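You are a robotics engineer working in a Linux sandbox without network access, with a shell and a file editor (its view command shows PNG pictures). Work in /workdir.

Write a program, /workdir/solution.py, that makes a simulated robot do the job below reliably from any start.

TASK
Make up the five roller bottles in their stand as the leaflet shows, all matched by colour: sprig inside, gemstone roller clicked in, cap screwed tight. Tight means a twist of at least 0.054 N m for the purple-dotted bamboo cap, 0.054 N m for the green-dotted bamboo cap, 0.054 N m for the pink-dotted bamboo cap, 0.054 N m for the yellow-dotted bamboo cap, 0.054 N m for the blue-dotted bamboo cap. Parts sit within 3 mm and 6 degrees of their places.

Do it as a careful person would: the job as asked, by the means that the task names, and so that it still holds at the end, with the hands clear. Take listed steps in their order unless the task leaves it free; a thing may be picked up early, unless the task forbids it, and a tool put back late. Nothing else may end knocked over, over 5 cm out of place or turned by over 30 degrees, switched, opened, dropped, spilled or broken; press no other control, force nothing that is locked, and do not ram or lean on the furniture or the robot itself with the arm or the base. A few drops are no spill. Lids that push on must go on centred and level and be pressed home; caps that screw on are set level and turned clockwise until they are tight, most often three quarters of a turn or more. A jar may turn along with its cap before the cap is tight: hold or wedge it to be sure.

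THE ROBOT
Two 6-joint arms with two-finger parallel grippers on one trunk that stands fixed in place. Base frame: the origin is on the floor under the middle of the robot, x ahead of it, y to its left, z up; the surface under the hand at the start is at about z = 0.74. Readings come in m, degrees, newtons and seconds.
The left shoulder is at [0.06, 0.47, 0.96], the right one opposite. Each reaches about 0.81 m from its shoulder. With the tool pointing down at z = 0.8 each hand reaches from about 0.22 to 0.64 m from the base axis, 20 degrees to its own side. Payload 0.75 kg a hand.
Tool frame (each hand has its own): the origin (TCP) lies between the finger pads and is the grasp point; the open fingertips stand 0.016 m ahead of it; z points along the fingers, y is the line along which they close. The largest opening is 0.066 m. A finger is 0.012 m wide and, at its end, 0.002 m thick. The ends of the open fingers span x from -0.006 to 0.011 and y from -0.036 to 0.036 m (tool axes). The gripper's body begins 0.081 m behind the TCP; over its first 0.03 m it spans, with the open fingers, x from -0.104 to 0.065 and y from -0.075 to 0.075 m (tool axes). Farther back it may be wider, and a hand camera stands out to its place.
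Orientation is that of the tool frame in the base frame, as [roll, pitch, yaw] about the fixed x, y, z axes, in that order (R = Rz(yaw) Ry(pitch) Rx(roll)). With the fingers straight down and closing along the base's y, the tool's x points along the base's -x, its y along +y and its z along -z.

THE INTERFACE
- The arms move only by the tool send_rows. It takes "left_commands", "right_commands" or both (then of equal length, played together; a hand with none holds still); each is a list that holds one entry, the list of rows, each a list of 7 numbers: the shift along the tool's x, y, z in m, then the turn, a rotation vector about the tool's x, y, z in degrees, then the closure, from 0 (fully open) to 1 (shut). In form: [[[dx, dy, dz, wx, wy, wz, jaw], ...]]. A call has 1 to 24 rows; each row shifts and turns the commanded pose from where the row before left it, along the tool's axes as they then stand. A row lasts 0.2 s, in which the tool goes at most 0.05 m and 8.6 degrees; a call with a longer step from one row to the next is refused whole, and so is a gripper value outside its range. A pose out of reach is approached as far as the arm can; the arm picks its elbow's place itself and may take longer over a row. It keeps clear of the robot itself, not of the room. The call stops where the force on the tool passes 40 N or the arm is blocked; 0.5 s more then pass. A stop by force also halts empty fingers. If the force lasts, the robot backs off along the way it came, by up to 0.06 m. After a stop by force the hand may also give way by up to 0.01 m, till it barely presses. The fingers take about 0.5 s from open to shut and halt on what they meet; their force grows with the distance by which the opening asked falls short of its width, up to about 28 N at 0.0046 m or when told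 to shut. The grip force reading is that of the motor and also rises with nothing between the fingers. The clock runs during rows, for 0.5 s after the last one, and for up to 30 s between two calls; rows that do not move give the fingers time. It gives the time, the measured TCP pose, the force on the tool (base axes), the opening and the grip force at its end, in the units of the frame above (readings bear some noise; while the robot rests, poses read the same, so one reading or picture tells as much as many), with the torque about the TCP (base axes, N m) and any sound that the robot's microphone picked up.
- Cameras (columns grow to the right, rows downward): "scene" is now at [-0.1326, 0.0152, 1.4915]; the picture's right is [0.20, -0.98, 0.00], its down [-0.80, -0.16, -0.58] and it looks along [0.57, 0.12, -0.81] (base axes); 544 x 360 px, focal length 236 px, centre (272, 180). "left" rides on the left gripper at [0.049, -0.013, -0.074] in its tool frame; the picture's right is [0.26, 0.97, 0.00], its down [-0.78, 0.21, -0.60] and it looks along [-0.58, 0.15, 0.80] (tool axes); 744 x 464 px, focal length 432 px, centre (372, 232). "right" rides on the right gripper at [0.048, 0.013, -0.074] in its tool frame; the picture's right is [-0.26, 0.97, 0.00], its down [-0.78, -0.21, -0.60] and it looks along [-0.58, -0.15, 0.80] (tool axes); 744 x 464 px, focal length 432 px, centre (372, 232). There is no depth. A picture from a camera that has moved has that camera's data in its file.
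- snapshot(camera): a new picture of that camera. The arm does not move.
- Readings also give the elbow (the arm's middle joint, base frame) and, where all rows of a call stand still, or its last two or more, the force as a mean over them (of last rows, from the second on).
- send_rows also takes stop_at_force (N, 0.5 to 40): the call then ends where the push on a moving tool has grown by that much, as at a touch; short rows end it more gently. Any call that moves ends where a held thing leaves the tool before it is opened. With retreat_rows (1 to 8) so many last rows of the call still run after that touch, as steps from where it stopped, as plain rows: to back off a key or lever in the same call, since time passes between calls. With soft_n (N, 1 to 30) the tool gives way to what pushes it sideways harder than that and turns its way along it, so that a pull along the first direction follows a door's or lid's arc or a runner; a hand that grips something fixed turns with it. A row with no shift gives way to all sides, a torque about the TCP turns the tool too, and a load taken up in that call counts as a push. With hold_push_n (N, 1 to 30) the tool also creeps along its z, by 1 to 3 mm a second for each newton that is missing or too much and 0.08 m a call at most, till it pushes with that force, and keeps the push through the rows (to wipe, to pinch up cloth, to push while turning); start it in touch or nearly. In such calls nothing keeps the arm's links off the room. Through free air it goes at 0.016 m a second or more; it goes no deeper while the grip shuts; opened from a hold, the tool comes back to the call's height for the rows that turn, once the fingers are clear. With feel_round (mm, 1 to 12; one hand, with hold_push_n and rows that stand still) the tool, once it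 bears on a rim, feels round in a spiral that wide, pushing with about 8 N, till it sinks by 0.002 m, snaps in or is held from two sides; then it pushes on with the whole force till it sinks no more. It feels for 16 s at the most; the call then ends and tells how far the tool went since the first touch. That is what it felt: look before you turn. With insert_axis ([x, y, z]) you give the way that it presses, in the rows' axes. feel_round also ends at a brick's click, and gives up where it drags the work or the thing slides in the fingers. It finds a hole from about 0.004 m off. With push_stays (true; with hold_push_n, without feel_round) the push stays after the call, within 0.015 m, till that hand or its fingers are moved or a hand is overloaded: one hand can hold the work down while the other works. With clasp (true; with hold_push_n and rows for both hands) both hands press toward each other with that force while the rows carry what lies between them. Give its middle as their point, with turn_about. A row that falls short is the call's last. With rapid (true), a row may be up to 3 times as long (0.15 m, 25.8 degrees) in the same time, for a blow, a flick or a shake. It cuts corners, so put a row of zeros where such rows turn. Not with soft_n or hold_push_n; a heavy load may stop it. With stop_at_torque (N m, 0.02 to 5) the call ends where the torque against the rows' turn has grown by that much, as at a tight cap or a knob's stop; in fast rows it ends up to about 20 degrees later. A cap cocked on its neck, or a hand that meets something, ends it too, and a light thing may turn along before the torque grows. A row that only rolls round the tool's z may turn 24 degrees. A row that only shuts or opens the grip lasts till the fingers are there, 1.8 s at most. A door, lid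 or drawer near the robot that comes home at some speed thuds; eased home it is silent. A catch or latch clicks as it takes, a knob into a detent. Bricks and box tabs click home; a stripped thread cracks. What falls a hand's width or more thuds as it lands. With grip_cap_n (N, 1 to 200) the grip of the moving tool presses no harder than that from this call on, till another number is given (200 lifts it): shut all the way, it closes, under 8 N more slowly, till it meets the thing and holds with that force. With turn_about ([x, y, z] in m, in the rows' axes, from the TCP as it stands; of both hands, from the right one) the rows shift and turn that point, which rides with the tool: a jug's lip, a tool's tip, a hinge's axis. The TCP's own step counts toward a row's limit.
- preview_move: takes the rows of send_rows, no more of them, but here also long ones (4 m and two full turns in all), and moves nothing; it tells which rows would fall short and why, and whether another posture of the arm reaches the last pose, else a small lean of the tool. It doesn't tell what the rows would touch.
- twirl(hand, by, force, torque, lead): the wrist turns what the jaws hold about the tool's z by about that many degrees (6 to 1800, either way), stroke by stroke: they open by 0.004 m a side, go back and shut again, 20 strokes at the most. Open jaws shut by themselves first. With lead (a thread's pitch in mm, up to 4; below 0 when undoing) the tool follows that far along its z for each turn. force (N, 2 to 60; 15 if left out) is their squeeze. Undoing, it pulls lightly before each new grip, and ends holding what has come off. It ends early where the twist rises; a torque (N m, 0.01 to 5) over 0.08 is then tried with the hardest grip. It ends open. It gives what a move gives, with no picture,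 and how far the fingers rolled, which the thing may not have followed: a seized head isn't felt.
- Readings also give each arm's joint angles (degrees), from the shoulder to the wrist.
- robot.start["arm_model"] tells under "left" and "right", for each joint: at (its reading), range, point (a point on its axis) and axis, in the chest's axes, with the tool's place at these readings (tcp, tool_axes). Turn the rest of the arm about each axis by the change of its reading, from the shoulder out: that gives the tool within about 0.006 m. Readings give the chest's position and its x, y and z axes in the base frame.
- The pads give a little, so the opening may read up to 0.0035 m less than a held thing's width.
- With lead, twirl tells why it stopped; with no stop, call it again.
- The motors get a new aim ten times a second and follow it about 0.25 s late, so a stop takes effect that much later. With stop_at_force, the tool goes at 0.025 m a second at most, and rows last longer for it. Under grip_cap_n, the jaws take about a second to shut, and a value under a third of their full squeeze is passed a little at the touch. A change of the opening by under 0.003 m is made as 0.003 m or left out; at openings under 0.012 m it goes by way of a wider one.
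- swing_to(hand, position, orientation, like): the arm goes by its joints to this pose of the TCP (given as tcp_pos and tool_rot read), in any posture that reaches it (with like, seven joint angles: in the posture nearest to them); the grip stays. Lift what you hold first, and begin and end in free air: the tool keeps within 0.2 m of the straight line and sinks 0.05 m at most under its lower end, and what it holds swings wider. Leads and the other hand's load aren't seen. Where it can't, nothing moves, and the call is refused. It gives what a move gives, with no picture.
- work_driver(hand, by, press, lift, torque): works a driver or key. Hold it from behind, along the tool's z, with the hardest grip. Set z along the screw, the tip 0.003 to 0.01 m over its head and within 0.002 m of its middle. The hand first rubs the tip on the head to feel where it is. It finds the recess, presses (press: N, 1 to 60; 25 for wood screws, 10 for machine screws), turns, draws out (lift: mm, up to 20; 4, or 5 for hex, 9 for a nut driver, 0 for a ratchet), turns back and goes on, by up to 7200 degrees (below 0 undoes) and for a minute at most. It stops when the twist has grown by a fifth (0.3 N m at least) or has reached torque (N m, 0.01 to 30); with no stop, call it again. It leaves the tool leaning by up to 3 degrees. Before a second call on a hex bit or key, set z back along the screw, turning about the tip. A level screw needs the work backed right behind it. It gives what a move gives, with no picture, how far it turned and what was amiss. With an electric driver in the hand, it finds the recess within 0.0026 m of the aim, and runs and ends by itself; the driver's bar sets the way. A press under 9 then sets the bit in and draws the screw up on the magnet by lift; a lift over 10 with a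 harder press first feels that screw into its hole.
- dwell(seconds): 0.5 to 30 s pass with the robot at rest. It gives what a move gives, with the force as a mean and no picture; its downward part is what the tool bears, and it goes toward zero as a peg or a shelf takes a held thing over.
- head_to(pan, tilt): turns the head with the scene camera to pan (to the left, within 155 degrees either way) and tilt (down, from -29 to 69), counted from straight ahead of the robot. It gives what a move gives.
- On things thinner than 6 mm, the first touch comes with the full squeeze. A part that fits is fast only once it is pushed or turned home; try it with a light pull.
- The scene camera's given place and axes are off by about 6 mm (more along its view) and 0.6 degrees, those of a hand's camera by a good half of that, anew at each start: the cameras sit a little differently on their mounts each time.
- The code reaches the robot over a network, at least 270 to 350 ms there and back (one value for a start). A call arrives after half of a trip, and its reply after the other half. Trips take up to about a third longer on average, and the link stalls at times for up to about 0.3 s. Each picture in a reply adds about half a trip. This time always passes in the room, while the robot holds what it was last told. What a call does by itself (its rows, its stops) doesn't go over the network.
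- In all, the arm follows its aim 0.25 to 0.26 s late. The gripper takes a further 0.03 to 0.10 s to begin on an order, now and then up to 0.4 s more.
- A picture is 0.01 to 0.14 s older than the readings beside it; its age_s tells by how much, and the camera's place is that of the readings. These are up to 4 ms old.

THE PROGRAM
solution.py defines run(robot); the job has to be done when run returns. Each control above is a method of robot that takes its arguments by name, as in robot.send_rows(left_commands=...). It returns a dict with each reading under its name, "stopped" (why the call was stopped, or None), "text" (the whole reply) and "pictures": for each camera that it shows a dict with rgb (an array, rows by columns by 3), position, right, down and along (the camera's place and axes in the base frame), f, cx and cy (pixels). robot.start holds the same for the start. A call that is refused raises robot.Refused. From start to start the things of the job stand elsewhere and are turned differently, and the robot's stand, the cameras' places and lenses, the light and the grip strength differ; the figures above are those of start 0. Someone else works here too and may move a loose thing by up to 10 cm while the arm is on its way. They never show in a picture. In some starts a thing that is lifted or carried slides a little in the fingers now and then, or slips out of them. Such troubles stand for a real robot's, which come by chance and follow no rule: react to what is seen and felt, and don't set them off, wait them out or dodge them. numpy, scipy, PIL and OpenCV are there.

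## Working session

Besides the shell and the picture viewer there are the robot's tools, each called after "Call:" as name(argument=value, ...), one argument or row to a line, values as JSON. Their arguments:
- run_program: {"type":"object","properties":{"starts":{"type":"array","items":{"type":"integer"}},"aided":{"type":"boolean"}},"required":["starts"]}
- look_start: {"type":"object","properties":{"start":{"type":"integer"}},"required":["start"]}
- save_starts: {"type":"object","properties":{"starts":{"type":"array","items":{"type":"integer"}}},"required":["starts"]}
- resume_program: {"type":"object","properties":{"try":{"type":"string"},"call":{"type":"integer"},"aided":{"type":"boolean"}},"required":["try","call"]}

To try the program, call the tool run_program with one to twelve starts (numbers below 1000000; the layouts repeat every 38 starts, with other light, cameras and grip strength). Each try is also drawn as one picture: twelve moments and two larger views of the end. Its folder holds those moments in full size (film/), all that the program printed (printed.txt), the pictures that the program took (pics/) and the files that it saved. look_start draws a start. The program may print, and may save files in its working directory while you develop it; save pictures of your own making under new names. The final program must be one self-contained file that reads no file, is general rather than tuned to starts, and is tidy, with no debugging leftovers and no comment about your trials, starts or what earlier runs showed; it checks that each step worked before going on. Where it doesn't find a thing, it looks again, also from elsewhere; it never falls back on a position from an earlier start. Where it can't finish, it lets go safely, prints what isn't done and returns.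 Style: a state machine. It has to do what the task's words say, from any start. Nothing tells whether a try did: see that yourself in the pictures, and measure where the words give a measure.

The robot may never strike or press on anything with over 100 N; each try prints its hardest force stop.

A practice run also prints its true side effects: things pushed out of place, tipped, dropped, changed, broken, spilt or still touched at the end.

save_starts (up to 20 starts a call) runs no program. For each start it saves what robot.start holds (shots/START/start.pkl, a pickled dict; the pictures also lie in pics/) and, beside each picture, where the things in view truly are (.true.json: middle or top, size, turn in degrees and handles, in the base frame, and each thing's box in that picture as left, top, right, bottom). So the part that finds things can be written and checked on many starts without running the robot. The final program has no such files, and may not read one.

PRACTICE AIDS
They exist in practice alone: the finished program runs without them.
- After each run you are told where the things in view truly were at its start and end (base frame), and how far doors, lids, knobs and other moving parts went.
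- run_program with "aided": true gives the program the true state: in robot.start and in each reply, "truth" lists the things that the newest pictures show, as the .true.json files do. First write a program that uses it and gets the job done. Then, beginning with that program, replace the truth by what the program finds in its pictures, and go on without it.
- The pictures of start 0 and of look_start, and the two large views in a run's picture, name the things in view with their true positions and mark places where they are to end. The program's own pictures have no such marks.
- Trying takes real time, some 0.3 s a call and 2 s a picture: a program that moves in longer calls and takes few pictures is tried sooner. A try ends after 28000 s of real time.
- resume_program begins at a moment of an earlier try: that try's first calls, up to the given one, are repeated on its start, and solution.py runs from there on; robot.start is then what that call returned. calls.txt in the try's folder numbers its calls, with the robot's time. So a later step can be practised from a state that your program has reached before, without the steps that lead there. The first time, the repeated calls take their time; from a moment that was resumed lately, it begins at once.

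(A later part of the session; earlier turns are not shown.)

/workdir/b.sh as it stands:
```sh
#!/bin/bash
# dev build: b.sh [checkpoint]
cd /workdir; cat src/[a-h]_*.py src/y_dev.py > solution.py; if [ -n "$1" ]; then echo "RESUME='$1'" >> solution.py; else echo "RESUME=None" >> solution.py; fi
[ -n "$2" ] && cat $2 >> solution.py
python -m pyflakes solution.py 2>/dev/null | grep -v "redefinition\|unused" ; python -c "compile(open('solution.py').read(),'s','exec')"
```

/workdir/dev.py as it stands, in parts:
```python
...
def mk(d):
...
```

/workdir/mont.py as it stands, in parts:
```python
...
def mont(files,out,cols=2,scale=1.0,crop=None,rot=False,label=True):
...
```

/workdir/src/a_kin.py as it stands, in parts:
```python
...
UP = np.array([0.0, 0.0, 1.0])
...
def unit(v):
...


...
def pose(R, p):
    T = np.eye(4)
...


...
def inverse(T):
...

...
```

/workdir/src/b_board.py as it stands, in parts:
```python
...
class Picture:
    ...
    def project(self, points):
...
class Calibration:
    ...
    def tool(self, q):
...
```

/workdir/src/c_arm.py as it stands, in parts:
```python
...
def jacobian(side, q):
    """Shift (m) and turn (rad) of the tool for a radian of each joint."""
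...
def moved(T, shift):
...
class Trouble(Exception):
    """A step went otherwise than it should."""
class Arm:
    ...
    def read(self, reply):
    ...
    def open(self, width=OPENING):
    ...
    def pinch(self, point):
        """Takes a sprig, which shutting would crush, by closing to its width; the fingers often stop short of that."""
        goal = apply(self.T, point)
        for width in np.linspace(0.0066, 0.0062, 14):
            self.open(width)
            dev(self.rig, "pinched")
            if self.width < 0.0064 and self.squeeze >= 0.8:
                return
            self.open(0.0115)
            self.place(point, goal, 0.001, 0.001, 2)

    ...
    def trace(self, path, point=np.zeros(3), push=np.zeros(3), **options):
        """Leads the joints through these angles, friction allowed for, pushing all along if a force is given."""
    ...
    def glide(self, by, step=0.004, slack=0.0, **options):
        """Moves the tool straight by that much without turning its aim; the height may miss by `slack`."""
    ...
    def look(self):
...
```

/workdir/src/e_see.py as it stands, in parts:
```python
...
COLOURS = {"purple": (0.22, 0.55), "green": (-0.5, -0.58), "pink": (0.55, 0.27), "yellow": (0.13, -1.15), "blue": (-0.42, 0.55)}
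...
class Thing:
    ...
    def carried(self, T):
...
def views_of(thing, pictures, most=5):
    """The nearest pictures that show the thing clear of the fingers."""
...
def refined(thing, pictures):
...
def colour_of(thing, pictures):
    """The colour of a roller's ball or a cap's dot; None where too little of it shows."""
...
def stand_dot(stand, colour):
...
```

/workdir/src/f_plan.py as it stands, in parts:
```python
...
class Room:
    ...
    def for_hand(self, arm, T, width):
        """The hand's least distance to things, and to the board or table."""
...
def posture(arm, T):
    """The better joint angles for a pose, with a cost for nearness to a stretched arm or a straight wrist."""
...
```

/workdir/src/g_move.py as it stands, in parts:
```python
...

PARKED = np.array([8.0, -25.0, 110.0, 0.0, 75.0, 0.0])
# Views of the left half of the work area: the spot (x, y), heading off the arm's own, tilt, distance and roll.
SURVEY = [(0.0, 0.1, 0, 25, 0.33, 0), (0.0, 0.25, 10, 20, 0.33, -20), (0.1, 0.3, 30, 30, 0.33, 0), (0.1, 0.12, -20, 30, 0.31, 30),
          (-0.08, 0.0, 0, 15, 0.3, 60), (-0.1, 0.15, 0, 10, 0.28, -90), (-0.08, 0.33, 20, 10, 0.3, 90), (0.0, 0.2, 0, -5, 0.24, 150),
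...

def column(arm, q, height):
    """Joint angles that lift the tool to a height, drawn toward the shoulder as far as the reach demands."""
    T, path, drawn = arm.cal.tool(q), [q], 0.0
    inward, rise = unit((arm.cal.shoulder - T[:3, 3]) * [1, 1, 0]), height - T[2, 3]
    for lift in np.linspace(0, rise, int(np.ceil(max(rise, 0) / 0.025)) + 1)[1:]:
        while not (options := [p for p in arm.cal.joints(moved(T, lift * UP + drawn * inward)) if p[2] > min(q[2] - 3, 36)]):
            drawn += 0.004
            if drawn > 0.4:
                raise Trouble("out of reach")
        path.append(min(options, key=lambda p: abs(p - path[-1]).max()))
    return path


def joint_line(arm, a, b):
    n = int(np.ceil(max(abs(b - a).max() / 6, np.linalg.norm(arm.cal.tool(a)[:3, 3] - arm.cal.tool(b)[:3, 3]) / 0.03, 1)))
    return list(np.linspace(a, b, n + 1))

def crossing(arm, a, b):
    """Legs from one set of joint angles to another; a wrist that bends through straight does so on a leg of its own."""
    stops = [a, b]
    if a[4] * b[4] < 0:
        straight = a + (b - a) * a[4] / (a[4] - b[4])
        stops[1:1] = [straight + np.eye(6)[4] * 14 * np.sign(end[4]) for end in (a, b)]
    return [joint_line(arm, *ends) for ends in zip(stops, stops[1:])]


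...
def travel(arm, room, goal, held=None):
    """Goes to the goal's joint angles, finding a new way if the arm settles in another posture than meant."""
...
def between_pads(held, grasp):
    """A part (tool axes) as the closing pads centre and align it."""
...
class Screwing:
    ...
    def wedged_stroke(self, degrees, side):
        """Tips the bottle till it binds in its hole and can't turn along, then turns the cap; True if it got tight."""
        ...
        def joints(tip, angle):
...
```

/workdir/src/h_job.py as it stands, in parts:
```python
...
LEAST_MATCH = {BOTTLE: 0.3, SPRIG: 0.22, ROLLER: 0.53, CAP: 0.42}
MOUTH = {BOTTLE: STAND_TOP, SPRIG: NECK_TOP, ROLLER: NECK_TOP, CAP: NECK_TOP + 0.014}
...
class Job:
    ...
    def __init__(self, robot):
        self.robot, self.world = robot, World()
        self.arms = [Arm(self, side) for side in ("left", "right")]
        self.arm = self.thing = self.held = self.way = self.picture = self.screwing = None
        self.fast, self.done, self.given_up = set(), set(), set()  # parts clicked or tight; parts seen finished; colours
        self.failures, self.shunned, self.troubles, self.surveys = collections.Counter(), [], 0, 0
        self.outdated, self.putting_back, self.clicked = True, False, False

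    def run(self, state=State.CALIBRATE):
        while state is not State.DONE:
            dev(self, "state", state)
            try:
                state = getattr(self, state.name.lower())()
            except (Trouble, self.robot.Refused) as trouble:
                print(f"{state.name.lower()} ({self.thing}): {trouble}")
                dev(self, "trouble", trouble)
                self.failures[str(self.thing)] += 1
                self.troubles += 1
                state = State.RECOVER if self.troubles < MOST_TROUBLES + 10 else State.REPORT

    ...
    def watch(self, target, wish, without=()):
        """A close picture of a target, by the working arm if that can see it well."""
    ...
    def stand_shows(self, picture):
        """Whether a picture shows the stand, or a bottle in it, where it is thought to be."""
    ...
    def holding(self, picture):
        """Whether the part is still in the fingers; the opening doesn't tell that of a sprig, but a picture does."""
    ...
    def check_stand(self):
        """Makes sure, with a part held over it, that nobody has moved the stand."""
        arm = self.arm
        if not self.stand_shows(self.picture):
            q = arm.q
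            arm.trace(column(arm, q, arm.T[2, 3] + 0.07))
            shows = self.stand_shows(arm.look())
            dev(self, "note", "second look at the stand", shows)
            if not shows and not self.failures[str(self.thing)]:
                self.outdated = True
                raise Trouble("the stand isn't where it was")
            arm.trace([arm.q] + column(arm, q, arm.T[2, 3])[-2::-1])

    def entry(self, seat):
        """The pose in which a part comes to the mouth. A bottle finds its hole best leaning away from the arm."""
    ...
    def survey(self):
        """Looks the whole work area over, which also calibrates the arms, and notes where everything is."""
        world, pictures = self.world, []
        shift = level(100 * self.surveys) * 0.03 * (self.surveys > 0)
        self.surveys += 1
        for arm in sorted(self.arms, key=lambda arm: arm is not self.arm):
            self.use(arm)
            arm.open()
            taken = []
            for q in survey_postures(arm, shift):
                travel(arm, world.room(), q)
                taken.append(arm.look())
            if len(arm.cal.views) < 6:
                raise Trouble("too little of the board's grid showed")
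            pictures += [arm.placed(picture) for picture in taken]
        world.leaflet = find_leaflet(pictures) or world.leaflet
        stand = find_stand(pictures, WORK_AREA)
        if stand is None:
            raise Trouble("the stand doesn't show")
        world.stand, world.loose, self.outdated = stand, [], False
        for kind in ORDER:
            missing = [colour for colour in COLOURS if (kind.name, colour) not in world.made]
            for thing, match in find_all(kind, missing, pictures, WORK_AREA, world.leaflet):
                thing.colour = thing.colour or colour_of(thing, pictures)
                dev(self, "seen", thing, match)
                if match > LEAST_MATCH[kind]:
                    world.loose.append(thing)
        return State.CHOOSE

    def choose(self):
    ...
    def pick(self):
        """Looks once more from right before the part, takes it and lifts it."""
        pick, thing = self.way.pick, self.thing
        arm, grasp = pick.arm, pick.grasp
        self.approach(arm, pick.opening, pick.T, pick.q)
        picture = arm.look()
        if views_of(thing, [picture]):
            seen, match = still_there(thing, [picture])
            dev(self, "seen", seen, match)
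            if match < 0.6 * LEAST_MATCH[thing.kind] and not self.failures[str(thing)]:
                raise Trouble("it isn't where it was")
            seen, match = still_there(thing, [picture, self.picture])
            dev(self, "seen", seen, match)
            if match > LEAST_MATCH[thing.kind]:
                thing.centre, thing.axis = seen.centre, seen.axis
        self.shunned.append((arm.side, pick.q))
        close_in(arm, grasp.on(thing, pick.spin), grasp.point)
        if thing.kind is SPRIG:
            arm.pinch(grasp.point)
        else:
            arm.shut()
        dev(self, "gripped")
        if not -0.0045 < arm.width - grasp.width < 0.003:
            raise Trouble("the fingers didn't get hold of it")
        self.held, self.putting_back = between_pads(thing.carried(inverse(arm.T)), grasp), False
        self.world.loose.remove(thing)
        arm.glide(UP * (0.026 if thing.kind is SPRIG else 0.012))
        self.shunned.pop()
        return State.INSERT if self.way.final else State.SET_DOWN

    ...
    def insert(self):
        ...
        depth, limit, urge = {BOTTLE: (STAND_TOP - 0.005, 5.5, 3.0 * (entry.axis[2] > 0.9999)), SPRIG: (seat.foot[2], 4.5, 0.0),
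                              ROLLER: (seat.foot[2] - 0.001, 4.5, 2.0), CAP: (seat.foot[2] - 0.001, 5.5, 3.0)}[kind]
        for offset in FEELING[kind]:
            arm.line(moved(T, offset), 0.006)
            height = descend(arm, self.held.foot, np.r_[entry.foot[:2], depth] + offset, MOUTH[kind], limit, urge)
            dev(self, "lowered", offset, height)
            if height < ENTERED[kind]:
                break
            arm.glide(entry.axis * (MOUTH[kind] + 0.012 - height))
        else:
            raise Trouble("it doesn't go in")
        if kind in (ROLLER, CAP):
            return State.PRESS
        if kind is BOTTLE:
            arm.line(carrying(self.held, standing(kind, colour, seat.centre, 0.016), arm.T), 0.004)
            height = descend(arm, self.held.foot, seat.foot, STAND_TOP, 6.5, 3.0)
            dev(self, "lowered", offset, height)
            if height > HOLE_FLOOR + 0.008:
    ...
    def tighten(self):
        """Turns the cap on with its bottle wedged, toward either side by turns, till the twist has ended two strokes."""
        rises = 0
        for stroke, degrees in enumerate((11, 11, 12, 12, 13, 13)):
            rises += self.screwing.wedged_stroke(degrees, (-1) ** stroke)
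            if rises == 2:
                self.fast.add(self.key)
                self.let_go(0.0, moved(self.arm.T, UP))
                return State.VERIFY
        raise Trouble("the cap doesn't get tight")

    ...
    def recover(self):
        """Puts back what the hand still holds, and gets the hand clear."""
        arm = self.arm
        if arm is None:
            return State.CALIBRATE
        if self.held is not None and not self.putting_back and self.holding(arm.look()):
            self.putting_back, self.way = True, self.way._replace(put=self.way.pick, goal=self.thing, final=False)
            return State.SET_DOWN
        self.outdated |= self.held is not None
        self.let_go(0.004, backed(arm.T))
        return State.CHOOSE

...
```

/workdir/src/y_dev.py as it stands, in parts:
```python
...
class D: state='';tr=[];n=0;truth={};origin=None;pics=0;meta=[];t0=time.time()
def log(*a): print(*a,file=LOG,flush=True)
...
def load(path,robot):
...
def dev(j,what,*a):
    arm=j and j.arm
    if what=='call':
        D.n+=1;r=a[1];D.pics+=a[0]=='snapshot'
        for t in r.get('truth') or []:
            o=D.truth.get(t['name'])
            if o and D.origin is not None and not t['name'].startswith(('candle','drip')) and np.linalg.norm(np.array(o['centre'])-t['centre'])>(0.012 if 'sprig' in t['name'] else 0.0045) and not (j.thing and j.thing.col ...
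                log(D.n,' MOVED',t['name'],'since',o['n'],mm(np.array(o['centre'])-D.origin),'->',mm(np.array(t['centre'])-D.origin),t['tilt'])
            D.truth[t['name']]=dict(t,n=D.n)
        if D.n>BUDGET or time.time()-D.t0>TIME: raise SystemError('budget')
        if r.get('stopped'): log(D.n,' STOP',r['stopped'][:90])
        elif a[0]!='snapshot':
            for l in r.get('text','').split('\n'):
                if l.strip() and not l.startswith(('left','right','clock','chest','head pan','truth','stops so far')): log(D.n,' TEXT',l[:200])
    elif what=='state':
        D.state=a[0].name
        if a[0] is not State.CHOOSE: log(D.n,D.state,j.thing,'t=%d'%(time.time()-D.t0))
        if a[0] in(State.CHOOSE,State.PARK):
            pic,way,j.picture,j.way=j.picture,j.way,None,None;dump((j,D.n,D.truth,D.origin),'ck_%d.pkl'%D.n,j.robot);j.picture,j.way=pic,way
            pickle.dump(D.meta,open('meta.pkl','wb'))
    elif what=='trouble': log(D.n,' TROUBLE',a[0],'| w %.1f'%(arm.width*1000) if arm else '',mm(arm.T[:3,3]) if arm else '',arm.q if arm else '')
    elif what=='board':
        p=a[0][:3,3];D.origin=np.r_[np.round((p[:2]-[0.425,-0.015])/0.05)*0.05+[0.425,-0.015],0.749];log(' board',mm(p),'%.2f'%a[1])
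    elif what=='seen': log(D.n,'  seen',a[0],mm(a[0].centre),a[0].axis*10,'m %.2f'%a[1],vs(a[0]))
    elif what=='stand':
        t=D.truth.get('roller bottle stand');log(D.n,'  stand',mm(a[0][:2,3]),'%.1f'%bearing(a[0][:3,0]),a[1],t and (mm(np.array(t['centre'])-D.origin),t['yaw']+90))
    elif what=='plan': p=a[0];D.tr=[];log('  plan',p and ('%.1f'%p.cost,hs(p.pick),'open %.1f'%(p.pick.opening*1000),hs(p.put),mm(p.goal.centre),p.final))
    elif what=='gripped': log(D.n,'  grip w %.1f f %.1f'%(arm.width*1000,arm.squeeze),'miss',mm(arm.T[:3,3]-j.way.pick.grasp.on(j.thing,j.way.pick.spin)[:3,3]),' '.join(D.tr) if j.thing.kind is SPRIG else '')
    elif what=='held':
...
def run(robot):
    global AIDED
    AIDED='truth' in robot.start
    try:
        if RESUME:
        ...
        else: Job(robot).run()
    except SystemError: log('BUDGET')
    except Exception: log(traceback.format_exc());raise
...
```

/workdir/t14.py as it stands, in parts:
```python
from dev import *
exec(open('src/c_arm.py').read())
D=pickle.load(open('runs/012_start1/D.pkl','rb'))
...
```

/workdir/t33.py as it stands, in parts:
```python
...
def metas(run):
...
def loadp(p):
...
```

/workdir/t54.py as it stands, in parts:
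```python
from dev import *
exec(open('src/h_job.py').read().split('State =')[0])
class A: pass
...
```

```bash
cd /workdir; grep -n "blue cap\|a cap" runs/045_start2/log.txt | awk -F: '$1>640' | cut -c1-150 | head -24; cat > t57.py <<'EOF'
from t33 import *
run=sys.argv[1];ns=[int(x) for x in sys.argv[2:]];ims=[]
for p in metas(run):
    if p.n in ns:
        loadp(p);c=p.thing[2];uv=p.project(c[None])[0].astype(int);im=cv2.copyMakeBorder(p.rgb[:,:,::-1].copy(),100,100,100,100,0)
        uv=np.clip(uv,0,[744,464]);im=cv2.resize(im[uv[1]:uv[1]+200,uv[0]:uv[0]+200],(300,300));cv2.putText(im,'%d %s'%(p.n,p.state),(3,14),0,.5,(0,255,255));ims.append(im)
mont(ims,'v/a.png',5)
EOF
python t57.py 045_start2 1629 1633 1660 1663 1688
```

```text
699:2027 LOCATE a cap t=3143
810:2350 LOCATE a cap t=3853
831:2403 LOCATE a cap t=3911
832:2410   seen a cap [70.4 -277.7 11.5] [-8.5 -5.3  0. ] m 0.60  err [0.4 0.3 0.5] tilt 90 blue-d
833:2413   seen a cap [70.7 -277.6 11.5] [8.6 5.1 0. ] m 0.74  err [0.7 0.4 0.5] tilt 90 blue-d
834:2413 PLAN a cap t=3919
836:2413 PICK a cap t=3920
837:2416   seen a cap [70.9 -277.9 11.5] [8.6 5.1 0. ] m 0.69  err [0.9 0.1 0.5] tilt 90 blue-d
838:2416   seen a cap [70.8 -277.8 11.5] [8.6 5.1 0. ] m 0.68  err [0.8 0.2 0.5] tilt 90 blue-d
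841:2429 SET_DOWN a cap t=3933
901:2593 LOCATE a cap t=4257
902:2596   seen blue cap [73.9 -242.2 11.5] [-9.9 -1.6  0. ] m 0.82  err [-0.1 -0.2 0.5] tilt 90
903:2599   seen blue cap [74.3 -242.3 11.5] [-9.9 -1.5  0. ] m 0.82  err [0.3 -0.3 0.5] tilt 90
904:2599 LOCATE blue cap t=4263
905:2602   seen blue cap [74.6 -242.3 11.5] [-9.9 -1.4  0. ] m 0.83  err [0.6 -0.3 0.5] tilt 90
906:2602 PLAN blue cap t=4266
908:2602 PICK blue cap t=4266
909:2609   seen blue cap [74.0 -242.2 11.5] [-9.9 -1.6  0. ] m 0.85  err [-0.0 -0.2 0.5] tilt 90
910:2609   seen blue cap [74.4 -242.2 11.5] [-9.9 -1.6  0. ] m 0.84  err [0.4 -0.2 0.5] tilt 90
912:2621 INSERT blue cap t=4285
916:2642 PRESS blue cap t=4318
919:2648 VERIFY blue cap t=4330
922:2653   seen blue cap [42.8 -86.2 101.8] [ 0.  0. 10.] m 0.74  err [0.8 -0.2 -0.2] tilt 0
923:2653   height blue cap 86.8
```

View /workdir/v/a.png

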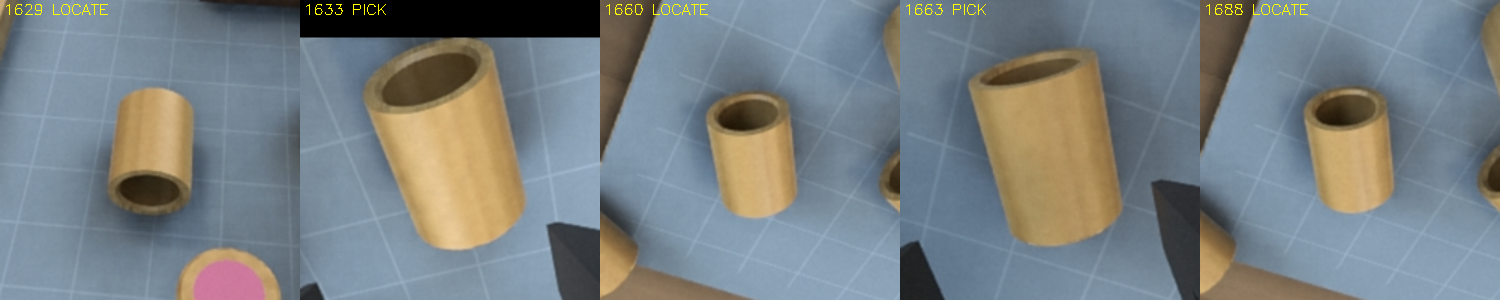

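```bash
cd /workdir; cp -r src src_045; python - <<'EOF'
import re
def sub(f,a,b):
    s=open(f).read();assert s.count(a)==1,(f,a,s.count(a));open(f,'w').write(s.replace(a,b))
# column
sub('src/g_move.py','''    """Joint angles that lift the tool to a height, drawn toward the shoulder as far as the reach demands."""
    T, path, drawn = arm.cal.tool(q), [q], 0.0
    inward, rise = unit((arm.cal.shoulder - T[:3, 3]) * [1, 1, 0]), height - T[2, 3]
    for lift in np.linspace(0, rise, int(np.ceil(max(rise, 0) / 0.025)) + 1)[1:]:
        while not (options := [p for p in arm.cal.joints(moved(T, lift * UP + drawn * inward)) if p[2] > min(q[2] - 3, 36)]):
            drawn += 0.004
            if drawn > 0.4:
                raise Trouble("out of reach")
        path.append(min(options, key=lambda p: abs(p - path[-1]).max()))
    return path
''','''    """Joint angles that lift the tool to a height, drawn toward the shoulder as far as the reach demands.

    Where the wrist would have to straighten, it keeps its bend and the tool tilts instead."""
    start, path, drawn = arm.cal.tool(q)[:3, 3], [q], 0.0
    inward, rise = unit((arm.cal.shoulder - start) * [1, 1, 0]), height - start[2]
    for lift in np.linspace(0, rise, int(np.ceil(max(rise, 0) / 0.025)) + 1)[1:]:
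        T = pose(arm.cal.tool(path[-1])[:3, :3], start + lift * UP)
        while not (options := [p for p in arm.cal.joints(moved(T, drawn * inward)) if p[2] > min(q[2] - 3, 36)]):
            drawn += 0.004
            if drawn > 0.4:
                raise Trouble("out of reach")
        step = min(options, key=lambda p: abs(p - path[-1]).max())
        path.append(step if abs(step[4]) > BENT else with_stiff_wrist(arm, path[-1], T[:3, 3] + drawn * inward))
    return path
''')
sub('src/g_move.py','''def column(arm, q, height):''','''def with_stiff_wrist(arm, q, point):
    """Joint angles that bring the tool to a point nearby by shoulder and elbow alone."""
    for _ in range(3):
        miss = arm.cal.to_base[:3, :3] @ (point - arm.cal.tool(q)[:3, 3])
        q = q + np.r_[np.linalg.solve(np.radians(jacobian(arm.side, q)[:3, :3]), miss), 0, 0, 0]
    return q


def column(arm, q, height):''')
sub('src/g_move.py','np.eye(6)[4] * 14 * np.sign','np.eye(6)[4] * BENT * np.sign')
sub('src/g_move.py','PARKED = np.array([8.0, -25.0, 110.0, 0.0, 75.0, 0.0])\n','PARKED = np.array([8.0, -25.0, 110.0, 0.0, 75.0, 0.0])\nBENT = 15.0  # with the wrist straighter than this, the arm turns it in ways of its own\n')
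# pinch
sub('src/c_arm.py','np.linspace(0.0066, 0.0062, 14)','np.linspace(0.0065, 0.0059, 12)')
# job
H='src/h_job.py'
sub(H,'''            except (Trouble, self.robot.Refused) as trouble:''','''            except Exception as trouble:''')
sub(H,'''        """Makes sure, with a part held over it, that nobody has moved the stand."""
        arm = self.arm
        if not self.stand_shows(self.picture):
            q = arm.q
            arm.trace(column(arm, q, arm.T[2, 3] + 0.07))
            shows = self.stand_shows(arm.look())
            dev(self, "note", "second look at the stand", shows)
            if not shows and not self.failures[str(self.thing)]:
                self.outdated = True
                raise Trouble("the stand isn't where it was")
            arm.trace([arm.q] + column(arm, q, arm.T[2, 3])[-2::-1])
''','''        """Makes sure that nobody has moved the stand; a camera that looks past it is drawn back for that."""
        arm, room, q = self.arm, self.world.room(), self.arm.q
        if self.stand_shows(self.picture):
            return
        back = posture(arm, moved(arm.T, 0.02 * UP - 0.13 * unit(self.picture.T[:3, 2] * [1, 1, 0])))[1]
        if back is None or min(room.for_hand(arm, arm.cal.tool(back), arm.width)) < 0.02:
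            return
        travel(arm, room, back, self.held)
        picture = arm.look()
        in_view = sum(len(views_of(stand_dot(self.world.stand, colour), [picture])) for colour in COLOURS)
        dev(self, "note", "second look at the stand", in_view, self.stand_shows(picture))
        if in_view >= 2 and not self.stand_shows(picture) and not self.failures[str(self.thing)]:
            self.outdated = True
            raise Trouble("the stand isn't where it was")
        travel(arm, room, q, self.held)
''')
sub(H,'''        thing.colour = thing.colour or colour_of(thing, pictures)
        dev(self, "seen", thing, match)
        if match < LEAST_MATCH[kind] or np.linalg.norm(thing.foot - old.foot) > 0.0025 or self.failures[str(old)]:
            first = unit(self.picture.T[:3, 3] - target)
            pictures.append(self.watch(target, lambda way: 8 * abs(np.linalg.norm(way - first) - 0.7), [old]))
''','''        if old.colour is None:
            thing, match = refined(thing, pictures)
            thing.colour = colour_of(thing, pictures)
        dev(self, "seen", thing, match)
        if match < LEAST_MATCH[kind] or np.linalg.norm(thing.foot - old.foot) > 0.0025 or self.failures[str(old)] or not thing.colour:
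            first, top = unit(self.picture.T[:3, 3] - target), thing.axis * (thing.colour is None)
            pictures.append(self.watch(target, lambda way: 8 * abs(np.linalg.norm(way - first) - 0.7) - 6 * way @ top, [old]))
''')
sub(H,'''            arm.glide(entry.axis * (MOUTH[kind] + 0.012 - height))
''','''            arm.glide(entry.axis * (max(MOUTH[kind] - height, 0) + 0.012))
            if height > MOUTH[kind] + 0.003:  # it has slid in the fingers
                self.held.centre -= self.held.axis * (height - MOUTH[kind])
                T = moved(T, entry.axis * (height - MOUTH[kind]))
''')
sub(H,'''        for stroke, degrees in enumerate((11, 11, 12, 12, 13, 13)):
            rises += self.screwing.wedged_stroke(degrees, (-1) ** stroke)''','''        for stroke in range(14):
            rises += self.screwing.wedged_stroke(min(11 + stroke // 2, 13), (-1) ** stroke)''')
sub(H,'''        self.outdated, self.putting_back, self.clicked = True, False, False''','''        self.outdated, self.clicked, self.putting_back = True, False, 0''')
sub(H,'''between_pads(thing.carried(inverse(arm.T)), grasp), False''','''between_pads(thing.carried(inverse(arm.T)), grasp), 0''')
sub(H,'''        if self.held is not None and not self.putting_back and self.holding(arm.look()):
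            self.putting_back, self.way = True, self.way._replace(put=self.way.pick, goal=self.thing, final=False)
''','''        if self.held is not None and self.putting_back < 4 and self.holding(arm.look()):
            self.putting_back += 1
            self.way = self.way._replace(put=self.way.pick, goal=self.thing, final=False)
''')
sub('src/y_dev.py',"raise SystemError('budget')","raise KeyboardInterrupt('budget')")
sub('src/y_dev.py',"except SystemError","except KeyboardInterrupt")
sub('src/y_dev.py',"    elif what=='trouble': log(D.n,' TROUBLE',a[0],","    elif what=='trouble': isinstance(a[0],Trouble) or log(traceback.format_exc());log(D.n,' TROUBLE',a[0],")
sub('src/y_dev.py',"and D.state not in('LOCATE','PLAN','SURVEY')):","and D.state not in('LOCATE','PLAN','SURVEY')) and D.state!='TIGHTEN':")
EOF
./b.sh; cat dev.py; cat src/a_kin.py | sed -n 1,99p | grep -n "^def \|^[A-Z]"
```

```text
import pickle,cv2,numpy as np,glob,json,sys,os,time
def dev(*a): pass
for _f in ('a_kin','b_board','c_arm','d_shape','e_see','f_plan','g_move'):
    if os.path.exists(f'/workdir/src/{_f}.py'): exec(compile(open(f'/workdir/src/{_f}.py').read(),_f,'exec'))
from mont import mont
np.set_printoptions(precision=2,suppress=True,linewidth=200)
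def mk(d):
    p=Picture.__new__(Picture);p.__dict__.update(d);return p
def pics_of(path):
    s=pickle.load(open(path,'rb'));return s,[mk(d) for d in s['pics']]
def survey(n):
    d=sorted(os.path.dirname(f) for f in glob.glob(f'/workdir/runs/*_start{n}/survey.pkl'))[-1];s,ps=pics_of(d+'/survey.pkl')
    fs=[f for f in sorted(glob.glob(d+'/pics/*.png')) if '000_' not in f and 'scene' not in f]
    for p,f in zip(ps,fs): assert p.side in f;p.rgb=cv2.imread(f)[:,:,::-1].copy()
    o=np.array([*s['origin'],0.749]);s['true']={k:(np.array(t['centre'])-o,t['yaw'],t['tilt'],t['size']) for k,t in s['truth'].items()}
    return s,ps
def top(p,z=0.0,px=0.001,lo=(-0.22,-0.5),hi=(0.28,0.5)):
    a,b=np.meshgrid(np.arange(hi[0],lo[0],-px),np.arange(hi[1],lo[1],-px),indexing='ij');uv=p.project(np.stack([a,b,0*a+z],-1))
    return sample(p.rgb,uv),p.within(uv)
def ortho(p,c,half=0.03,px=0.0002):
    a,b=np.meshgrid(np.arange(half,-half,-px),np.arange(half,-half,-px),indexing='ij')
    im=sample(p.rgb,p.project(np.stack([c[0]+a,c[1]+b,0*a+c[2]],-1)))[:,:,::-1].copy()
    n=im.shape[0]//2;cv2.drawMarker(im,(n,n),(0,0,255),cv2.MARKER_CROSS,8,1);return im
NAMES=dict(purple=('lavender','amethyst','purple'),green=('rosemary','jade','green'),pink=('heather','rose q','pink'),yellow=('goldenrod','citrine','yellow'),blue=('cornflower','lapis','blue-d'))
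def true_things(s):
    out=[]
    for k,(c,yaw,tilt,size) in s['true'].items():
        col=[c_ for c_ in NAMES if k.startswith(NAMES[c_])]
        if not col: continue
        kind=BOTTLE if 'bottle' in k else SPRIG if 'sprig' in k else CAP if 'cap' in k else ROLLER
        t=Thing(kind,col[0],c,rot_z(yaw-90)@rot_y(tilt)@UP);t.yaw=yaw;t.tilt=tilt;out.append(t)
    return out
def prep(ps):
    for p in ps: p.hidden=hidden_by_fingers(p)
    return ps
def overlay(p,t,size=150,reach=0.006):
    pa=Patch(p,t,reach,0.0002,0.0014);im=pa.rgb[:,:,::-1].copy();c=pa.draw(t,t.points())
    for k in range(c.shape[2]):
        cs,_=cv2.findContours((c[...,k]>0.5).astype(np.uint8),cv2.RETR_LIST,cv2.CHAIN_APPROX_NONE)
        for q in cs:
            for u,v in q[::4,0]: im[v,u]=[(0,0,255),(0,255,0),(255,255,0)][k]
    return cv2.resize(im,None,fx=size/max(im.shape),fy=size/max(im.shape),interpolation=cv2.INTER_AREA) if size else im
11:UP = np.array([0.0, 0.0, 1.0])
12:SHOULDER = {"left": np.array([0.06, 0.47, 0.96]), "right": np.array([0.06, -0.47, 0.96])}
13:MIRROR = {"left": -1.0, "right": 1.0}
14:UPPER, FORE, HAND = np.hypot(0.0595, 0.3), 0.3, 0.1998
15:BEND = np.degrees(np.arctan2(0.0595, 0.3))
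16:LOW = np.array([-175.0, -104.0, 2.0, -175.0, -105.0, -175.0])
17:HIGH = np.array([175.0, 70.0, 178.0, 175.0, 126.0, 175.0])
20:def unit(v):
25:def turn(axis, degrees):
29:def rot_y(degrees):
34:def rot_z(degrees):
39:def rotvec(R):
43:def from_rotvec(w):
47:def pose(R, p):
53:def about(point, R):
57:def inverse(T):
61:def apply(T, p):
65:def forward(side, q):
75:def joints_for(side, T):
97:def tool_axes(heading, lean, roll=0.0):
```

```bash
cd /workdir; cat > ck.py <<'EOF'
from t33 import *
import __main__,enum,re,collections,itertools
exec(compile(open('/workdir/src/h_job.py').read(),'h','exec'))
def ck(path):
    G=globals()
    class U(pickle.Unpickler):
        def persistent_load(self,i): return None if i=='robot' else G[i[2:]]
        def find_class(self,m,n):
            return G[n] if n in G and m not in('numpy','collections','builtins') and not m.startswith('numpy') else super().find_class(m,n)
    return U(open('/workdir/runs/'+path,'rb')).load()
def ck_before(run,n):
    ns=sorted(int(f.split('ck_')[1][:-4]) for f in glob.glob(f'/workdir/runs/{run}/ck_*.pkl'))
    return ck(f'{run}/ck_{max(k for k in ns if k<=n)}.pkl')[0]
EOF
cat > t58.py <<'EOF'
from ck import *
for run in ('045_start2','045_start5','045_start22'):
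    ns=[int(l.split()[0]) for l in open(f'runs/{run}/log.txt') if 'second look' in l]
    ms=metas(run)
    for n in ns:
        i=[k for k,p in enumerate(ms) if p.n==n][0];p=loadp(ms[i-1]);j=ck_before(run,n);arm=[a for a in j.arms if a.side==p.side][0]
        out=[]
        for d,u in (0.1,0.02),(0.13,0.02),(0.16,0.02),(0.2,0.02):
            T=moved(p.tool,u*UP-d*unit(p.T[:3,2]*[1,1,0]));q=posture(arm,T)[1]
            v=mk(p.__dict__);v.tool=T;v.T=T@arm.cal.mount
            out.append((sum(len(views_of(stand_dot(p.stand,c),[v])) for c in COLOURS),q is not None and (int(q[4]),int(1000*min(j.world.room().for_hand(arm,T,p.width))))))
        print(run[-2:],n,p.thing[:2],int(p.q[4]),out)
arm=j.arms[1]
for q in ([58.9,36.9,113.,6.3,-22.,0.2],[56.9,34.3,118.7,4.7,-23.5,-0.9],[58.7,15.3,112.3,69.2,-1.2,-63.2]):
    for p in column(arm,np.array(q),0.24): print(p.round(1),(arm.cal.tool(p)[:3,3]*1000).round(1))
EOF
python t58.py
```

```text
t2 84 ('bottle', 'blue') 69 [(1, (51, 45)), (2, (47, 45)), (5, (44, 45)), (4, (40, 45))]
t2 410 ('bottle', 'blue') 65 [(1, (51, 45)), (2, (48, 37)), (4, (45, 45)), (5, (43, 45))]
t2 678 ('sprig', 'blue') 62 [(1, (49, 45)), (2, (46, 45)), (3, (44, 45)), (3, (41, 45))]
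t2 921 ('sprig', 'blue') 61 [(1, (48, 45)), (2, (46, 45)), (3, (43, 45)), (3, (41, 45))]
t2 1059 ('roller', 'yellow') 65 [(0, (66, 45)), (5, (67, 45)), (5, (68, 45)), (4, (70, 45))]
t2 1216 ('roller', 'blue') 72 [(0, (66, 45)), (0, (64, 45)), (0, (63, 45)), (1, (62, 45))]
t2 1360 ('roller', 'green') 43 [(2, (32, 45)), (1, (29, 45)), (2, (26, 45)), (1, (23, 45))]
t2 1596 ('roller', 'green') 44 [(2, (34, 45)), (1, (31, 45)), (1, (28, 45)), (1, (25, 45))]
t5 82 ('bottle', 'blue') 49 [(1, (33, 45)), (3, (30, 45)), (4, (28, 45)), (5, (26, 45))]
t5 180 ('bottle', 'yellow') 54 [(2, (38, 45)), (3, (34, 45)), (3, (31, 45)), (2, (27, 45))]
t5 403 ('bottle', 'yellow') 64 [(5, (57, 45)), (5, (56, 45)), (4, (56, 45)), (3, (57, 45))]
t5 657 ('bottle', 'blue') 60 [(0, (64, 45)), (2, (66, 45)), (4, (67, 45)), (4, (70, 45))]
t5 704 ('sprig', 'yellow') 43 [(0, (32, 45)), (1, (29, 45)), (3, (27, 45)), (5, (25, 45))]
t5 859 ('sprig', 'blue') 49 [(0, (34, 45)), (0, (31, 45)), (2, (28, 45)), (3, (25, 45))]
t5 1073 ('sprig', 'blue') 51 [(0, (35, 45)), (0, (32, 45)), (1, (29, 45)), (3, (26, 45))]
t5 1307 ('sprig', 'yellow') 40 [(0, (30, 45)), (1, (27, 45)), (2, (25, 45)), (4, (23, 45))]
22 83 ('bottle', 'blue') 59 [(2, (40, 45)), (3, (37, 45)), (4, (33, 45)), (4, (30, 45))]
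22 177 ('bottle', 'yellow') 70 [(3, (52, 45)), (4, (48, 45)), (3, (45, 45)), (2, (41, 45))]
22 375 ('bottle', 'blue') 59 [(2, (40, 45)), (3, (37, 45)), (4, (34, 45)), (5, (30, 45))]
22 598 ('sprig', 'yellow') 56 [(2, (46, 45)), (3, (43, 45)), (4, (41, 45)), (3, (39, 45))]
22 752 ('sprig', 'blue') 45 [(0, (34, 45)), (1, (31, 45)), (2, (29, 45)), (3, (26, 45))]
22 1125 ('sprig', 'blue') 44 [(0, (33, 45)), (1, (30, 45)), (2, (28, 45)), (3, (25, 45))]
22 1455 ('roller', 'green') 40 [(2, (28, 44)), (2, (24, 45)), (4, (21, 45)), (4, (17, 45))]
22 1636 ('roller', 'blue') 36 [(1, (25, 40)), (1, (22, 45)), (3, (18, 42)), (3, (14, 45))]
22 1693 ('roller', 'green') 40 [(2, (28, 43)), (2, (24, 43)), (4, (21, 45)), (4, (17, 45))]
[ 58.9  36.9 113.    6.3 -22.    0.2] [-83.7 -45.4  33.1]
[ 58.9  33.2 113.6   7.2 -18.9  -0.7] [-83.7 -45.4  56.1]
[ 58.9  29.6 113.9   8.5 -15.7  -2.1] [-83.7 -45.4  79.1]
[ 58.9  26.5 115.    8.5 -15.7  -2.1] [-83.7 -45.4 102. ]
[ 58.9  23.5 115.8   8.5 -15.7  -2.1] [-83.7 -45.4 125. ]
[ 58.9  20.6 116.5   8.5 -15.7  -2.1] [-83.7 -45.4 148. ]
[ 58.9  17.8 116.9   8.5 -15.7  -2.1] [-83.7 -45.4 171. ]
[ 58.9  15.2 117.1   8.5 -15.7  -2.1] [-83.7 -45.4 194. ]
[ 58.9  12.7 117.2   8.5 -15.7  -2.1] [-83.7 -45.4 217. ]
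[ 58.9  10.4 117.    8.5 -15.7  -2.1] [-83.7 -45.4 240. ]
[ 56.9  34.3 118.7   4.7 -23.5  -0.9] [-84.1 -77.2  31.1]
[ 56.9  30.3 119.3   5.3 -20.2  -1.6] [-84.1 -77.2  54.3]
[ 56.9  26.5 119.6   6.3 -16.6  -2.6] [-84.1 -77.2  77.5]
[ 56.9  23.2 120.7   6.3 -16.6  -2.6] [-84.1 -77.2 100.7]
[ 56.9  20.  121.5   6.3 -16.6  -2.6] [-84.1 -77.2 123.9]
[ 56.9  16.9 122.2   6.3 -16.6  -2.6] [-84.1 -77.2 147.1]
[ 56.9  14.  122.7   6.3 -16.6  -2.6] [-84.1 -77.2 170.4]
[ 56.9  11.2 122.9   6.3 -16.6  -2.6] [-84.1 -77.2 193.6]
[ 56.9   8.6 123.    6.3 -16.6  -2.6] [-84.1 -77.2 216.8]
[ 56.9   6.1 122.8   6.3 -16.6  -2.6] [-84.1 -77.2 240. ]
[ 58.7  15.3 112.3  69.2  -1.2 -63.2] [-86.5 -46.6 182.3]
[ 58.7  13.2 112.4  69.2  -1.2 -63.2] [-86.5 -46.6 201.6]
[ 58.7  11.1 112.4  69.2  -1.2 -63.2] [-86.5 -46.6 220.8]
[ 58.7   9.2 112.3  69.2  -1.2 -63.2] [-86.5 -46.6 240. ]
```

```bash
cd /workdir; sed -i 's/0.02 \* UP - 0.13 \* unit/0.02 * UP - 0.17 * unit/; s/if in_view >= 2 and not/if in_view >= 3 and not/' src/h_job.py; ./b.sh
```

```text
(no output)
```

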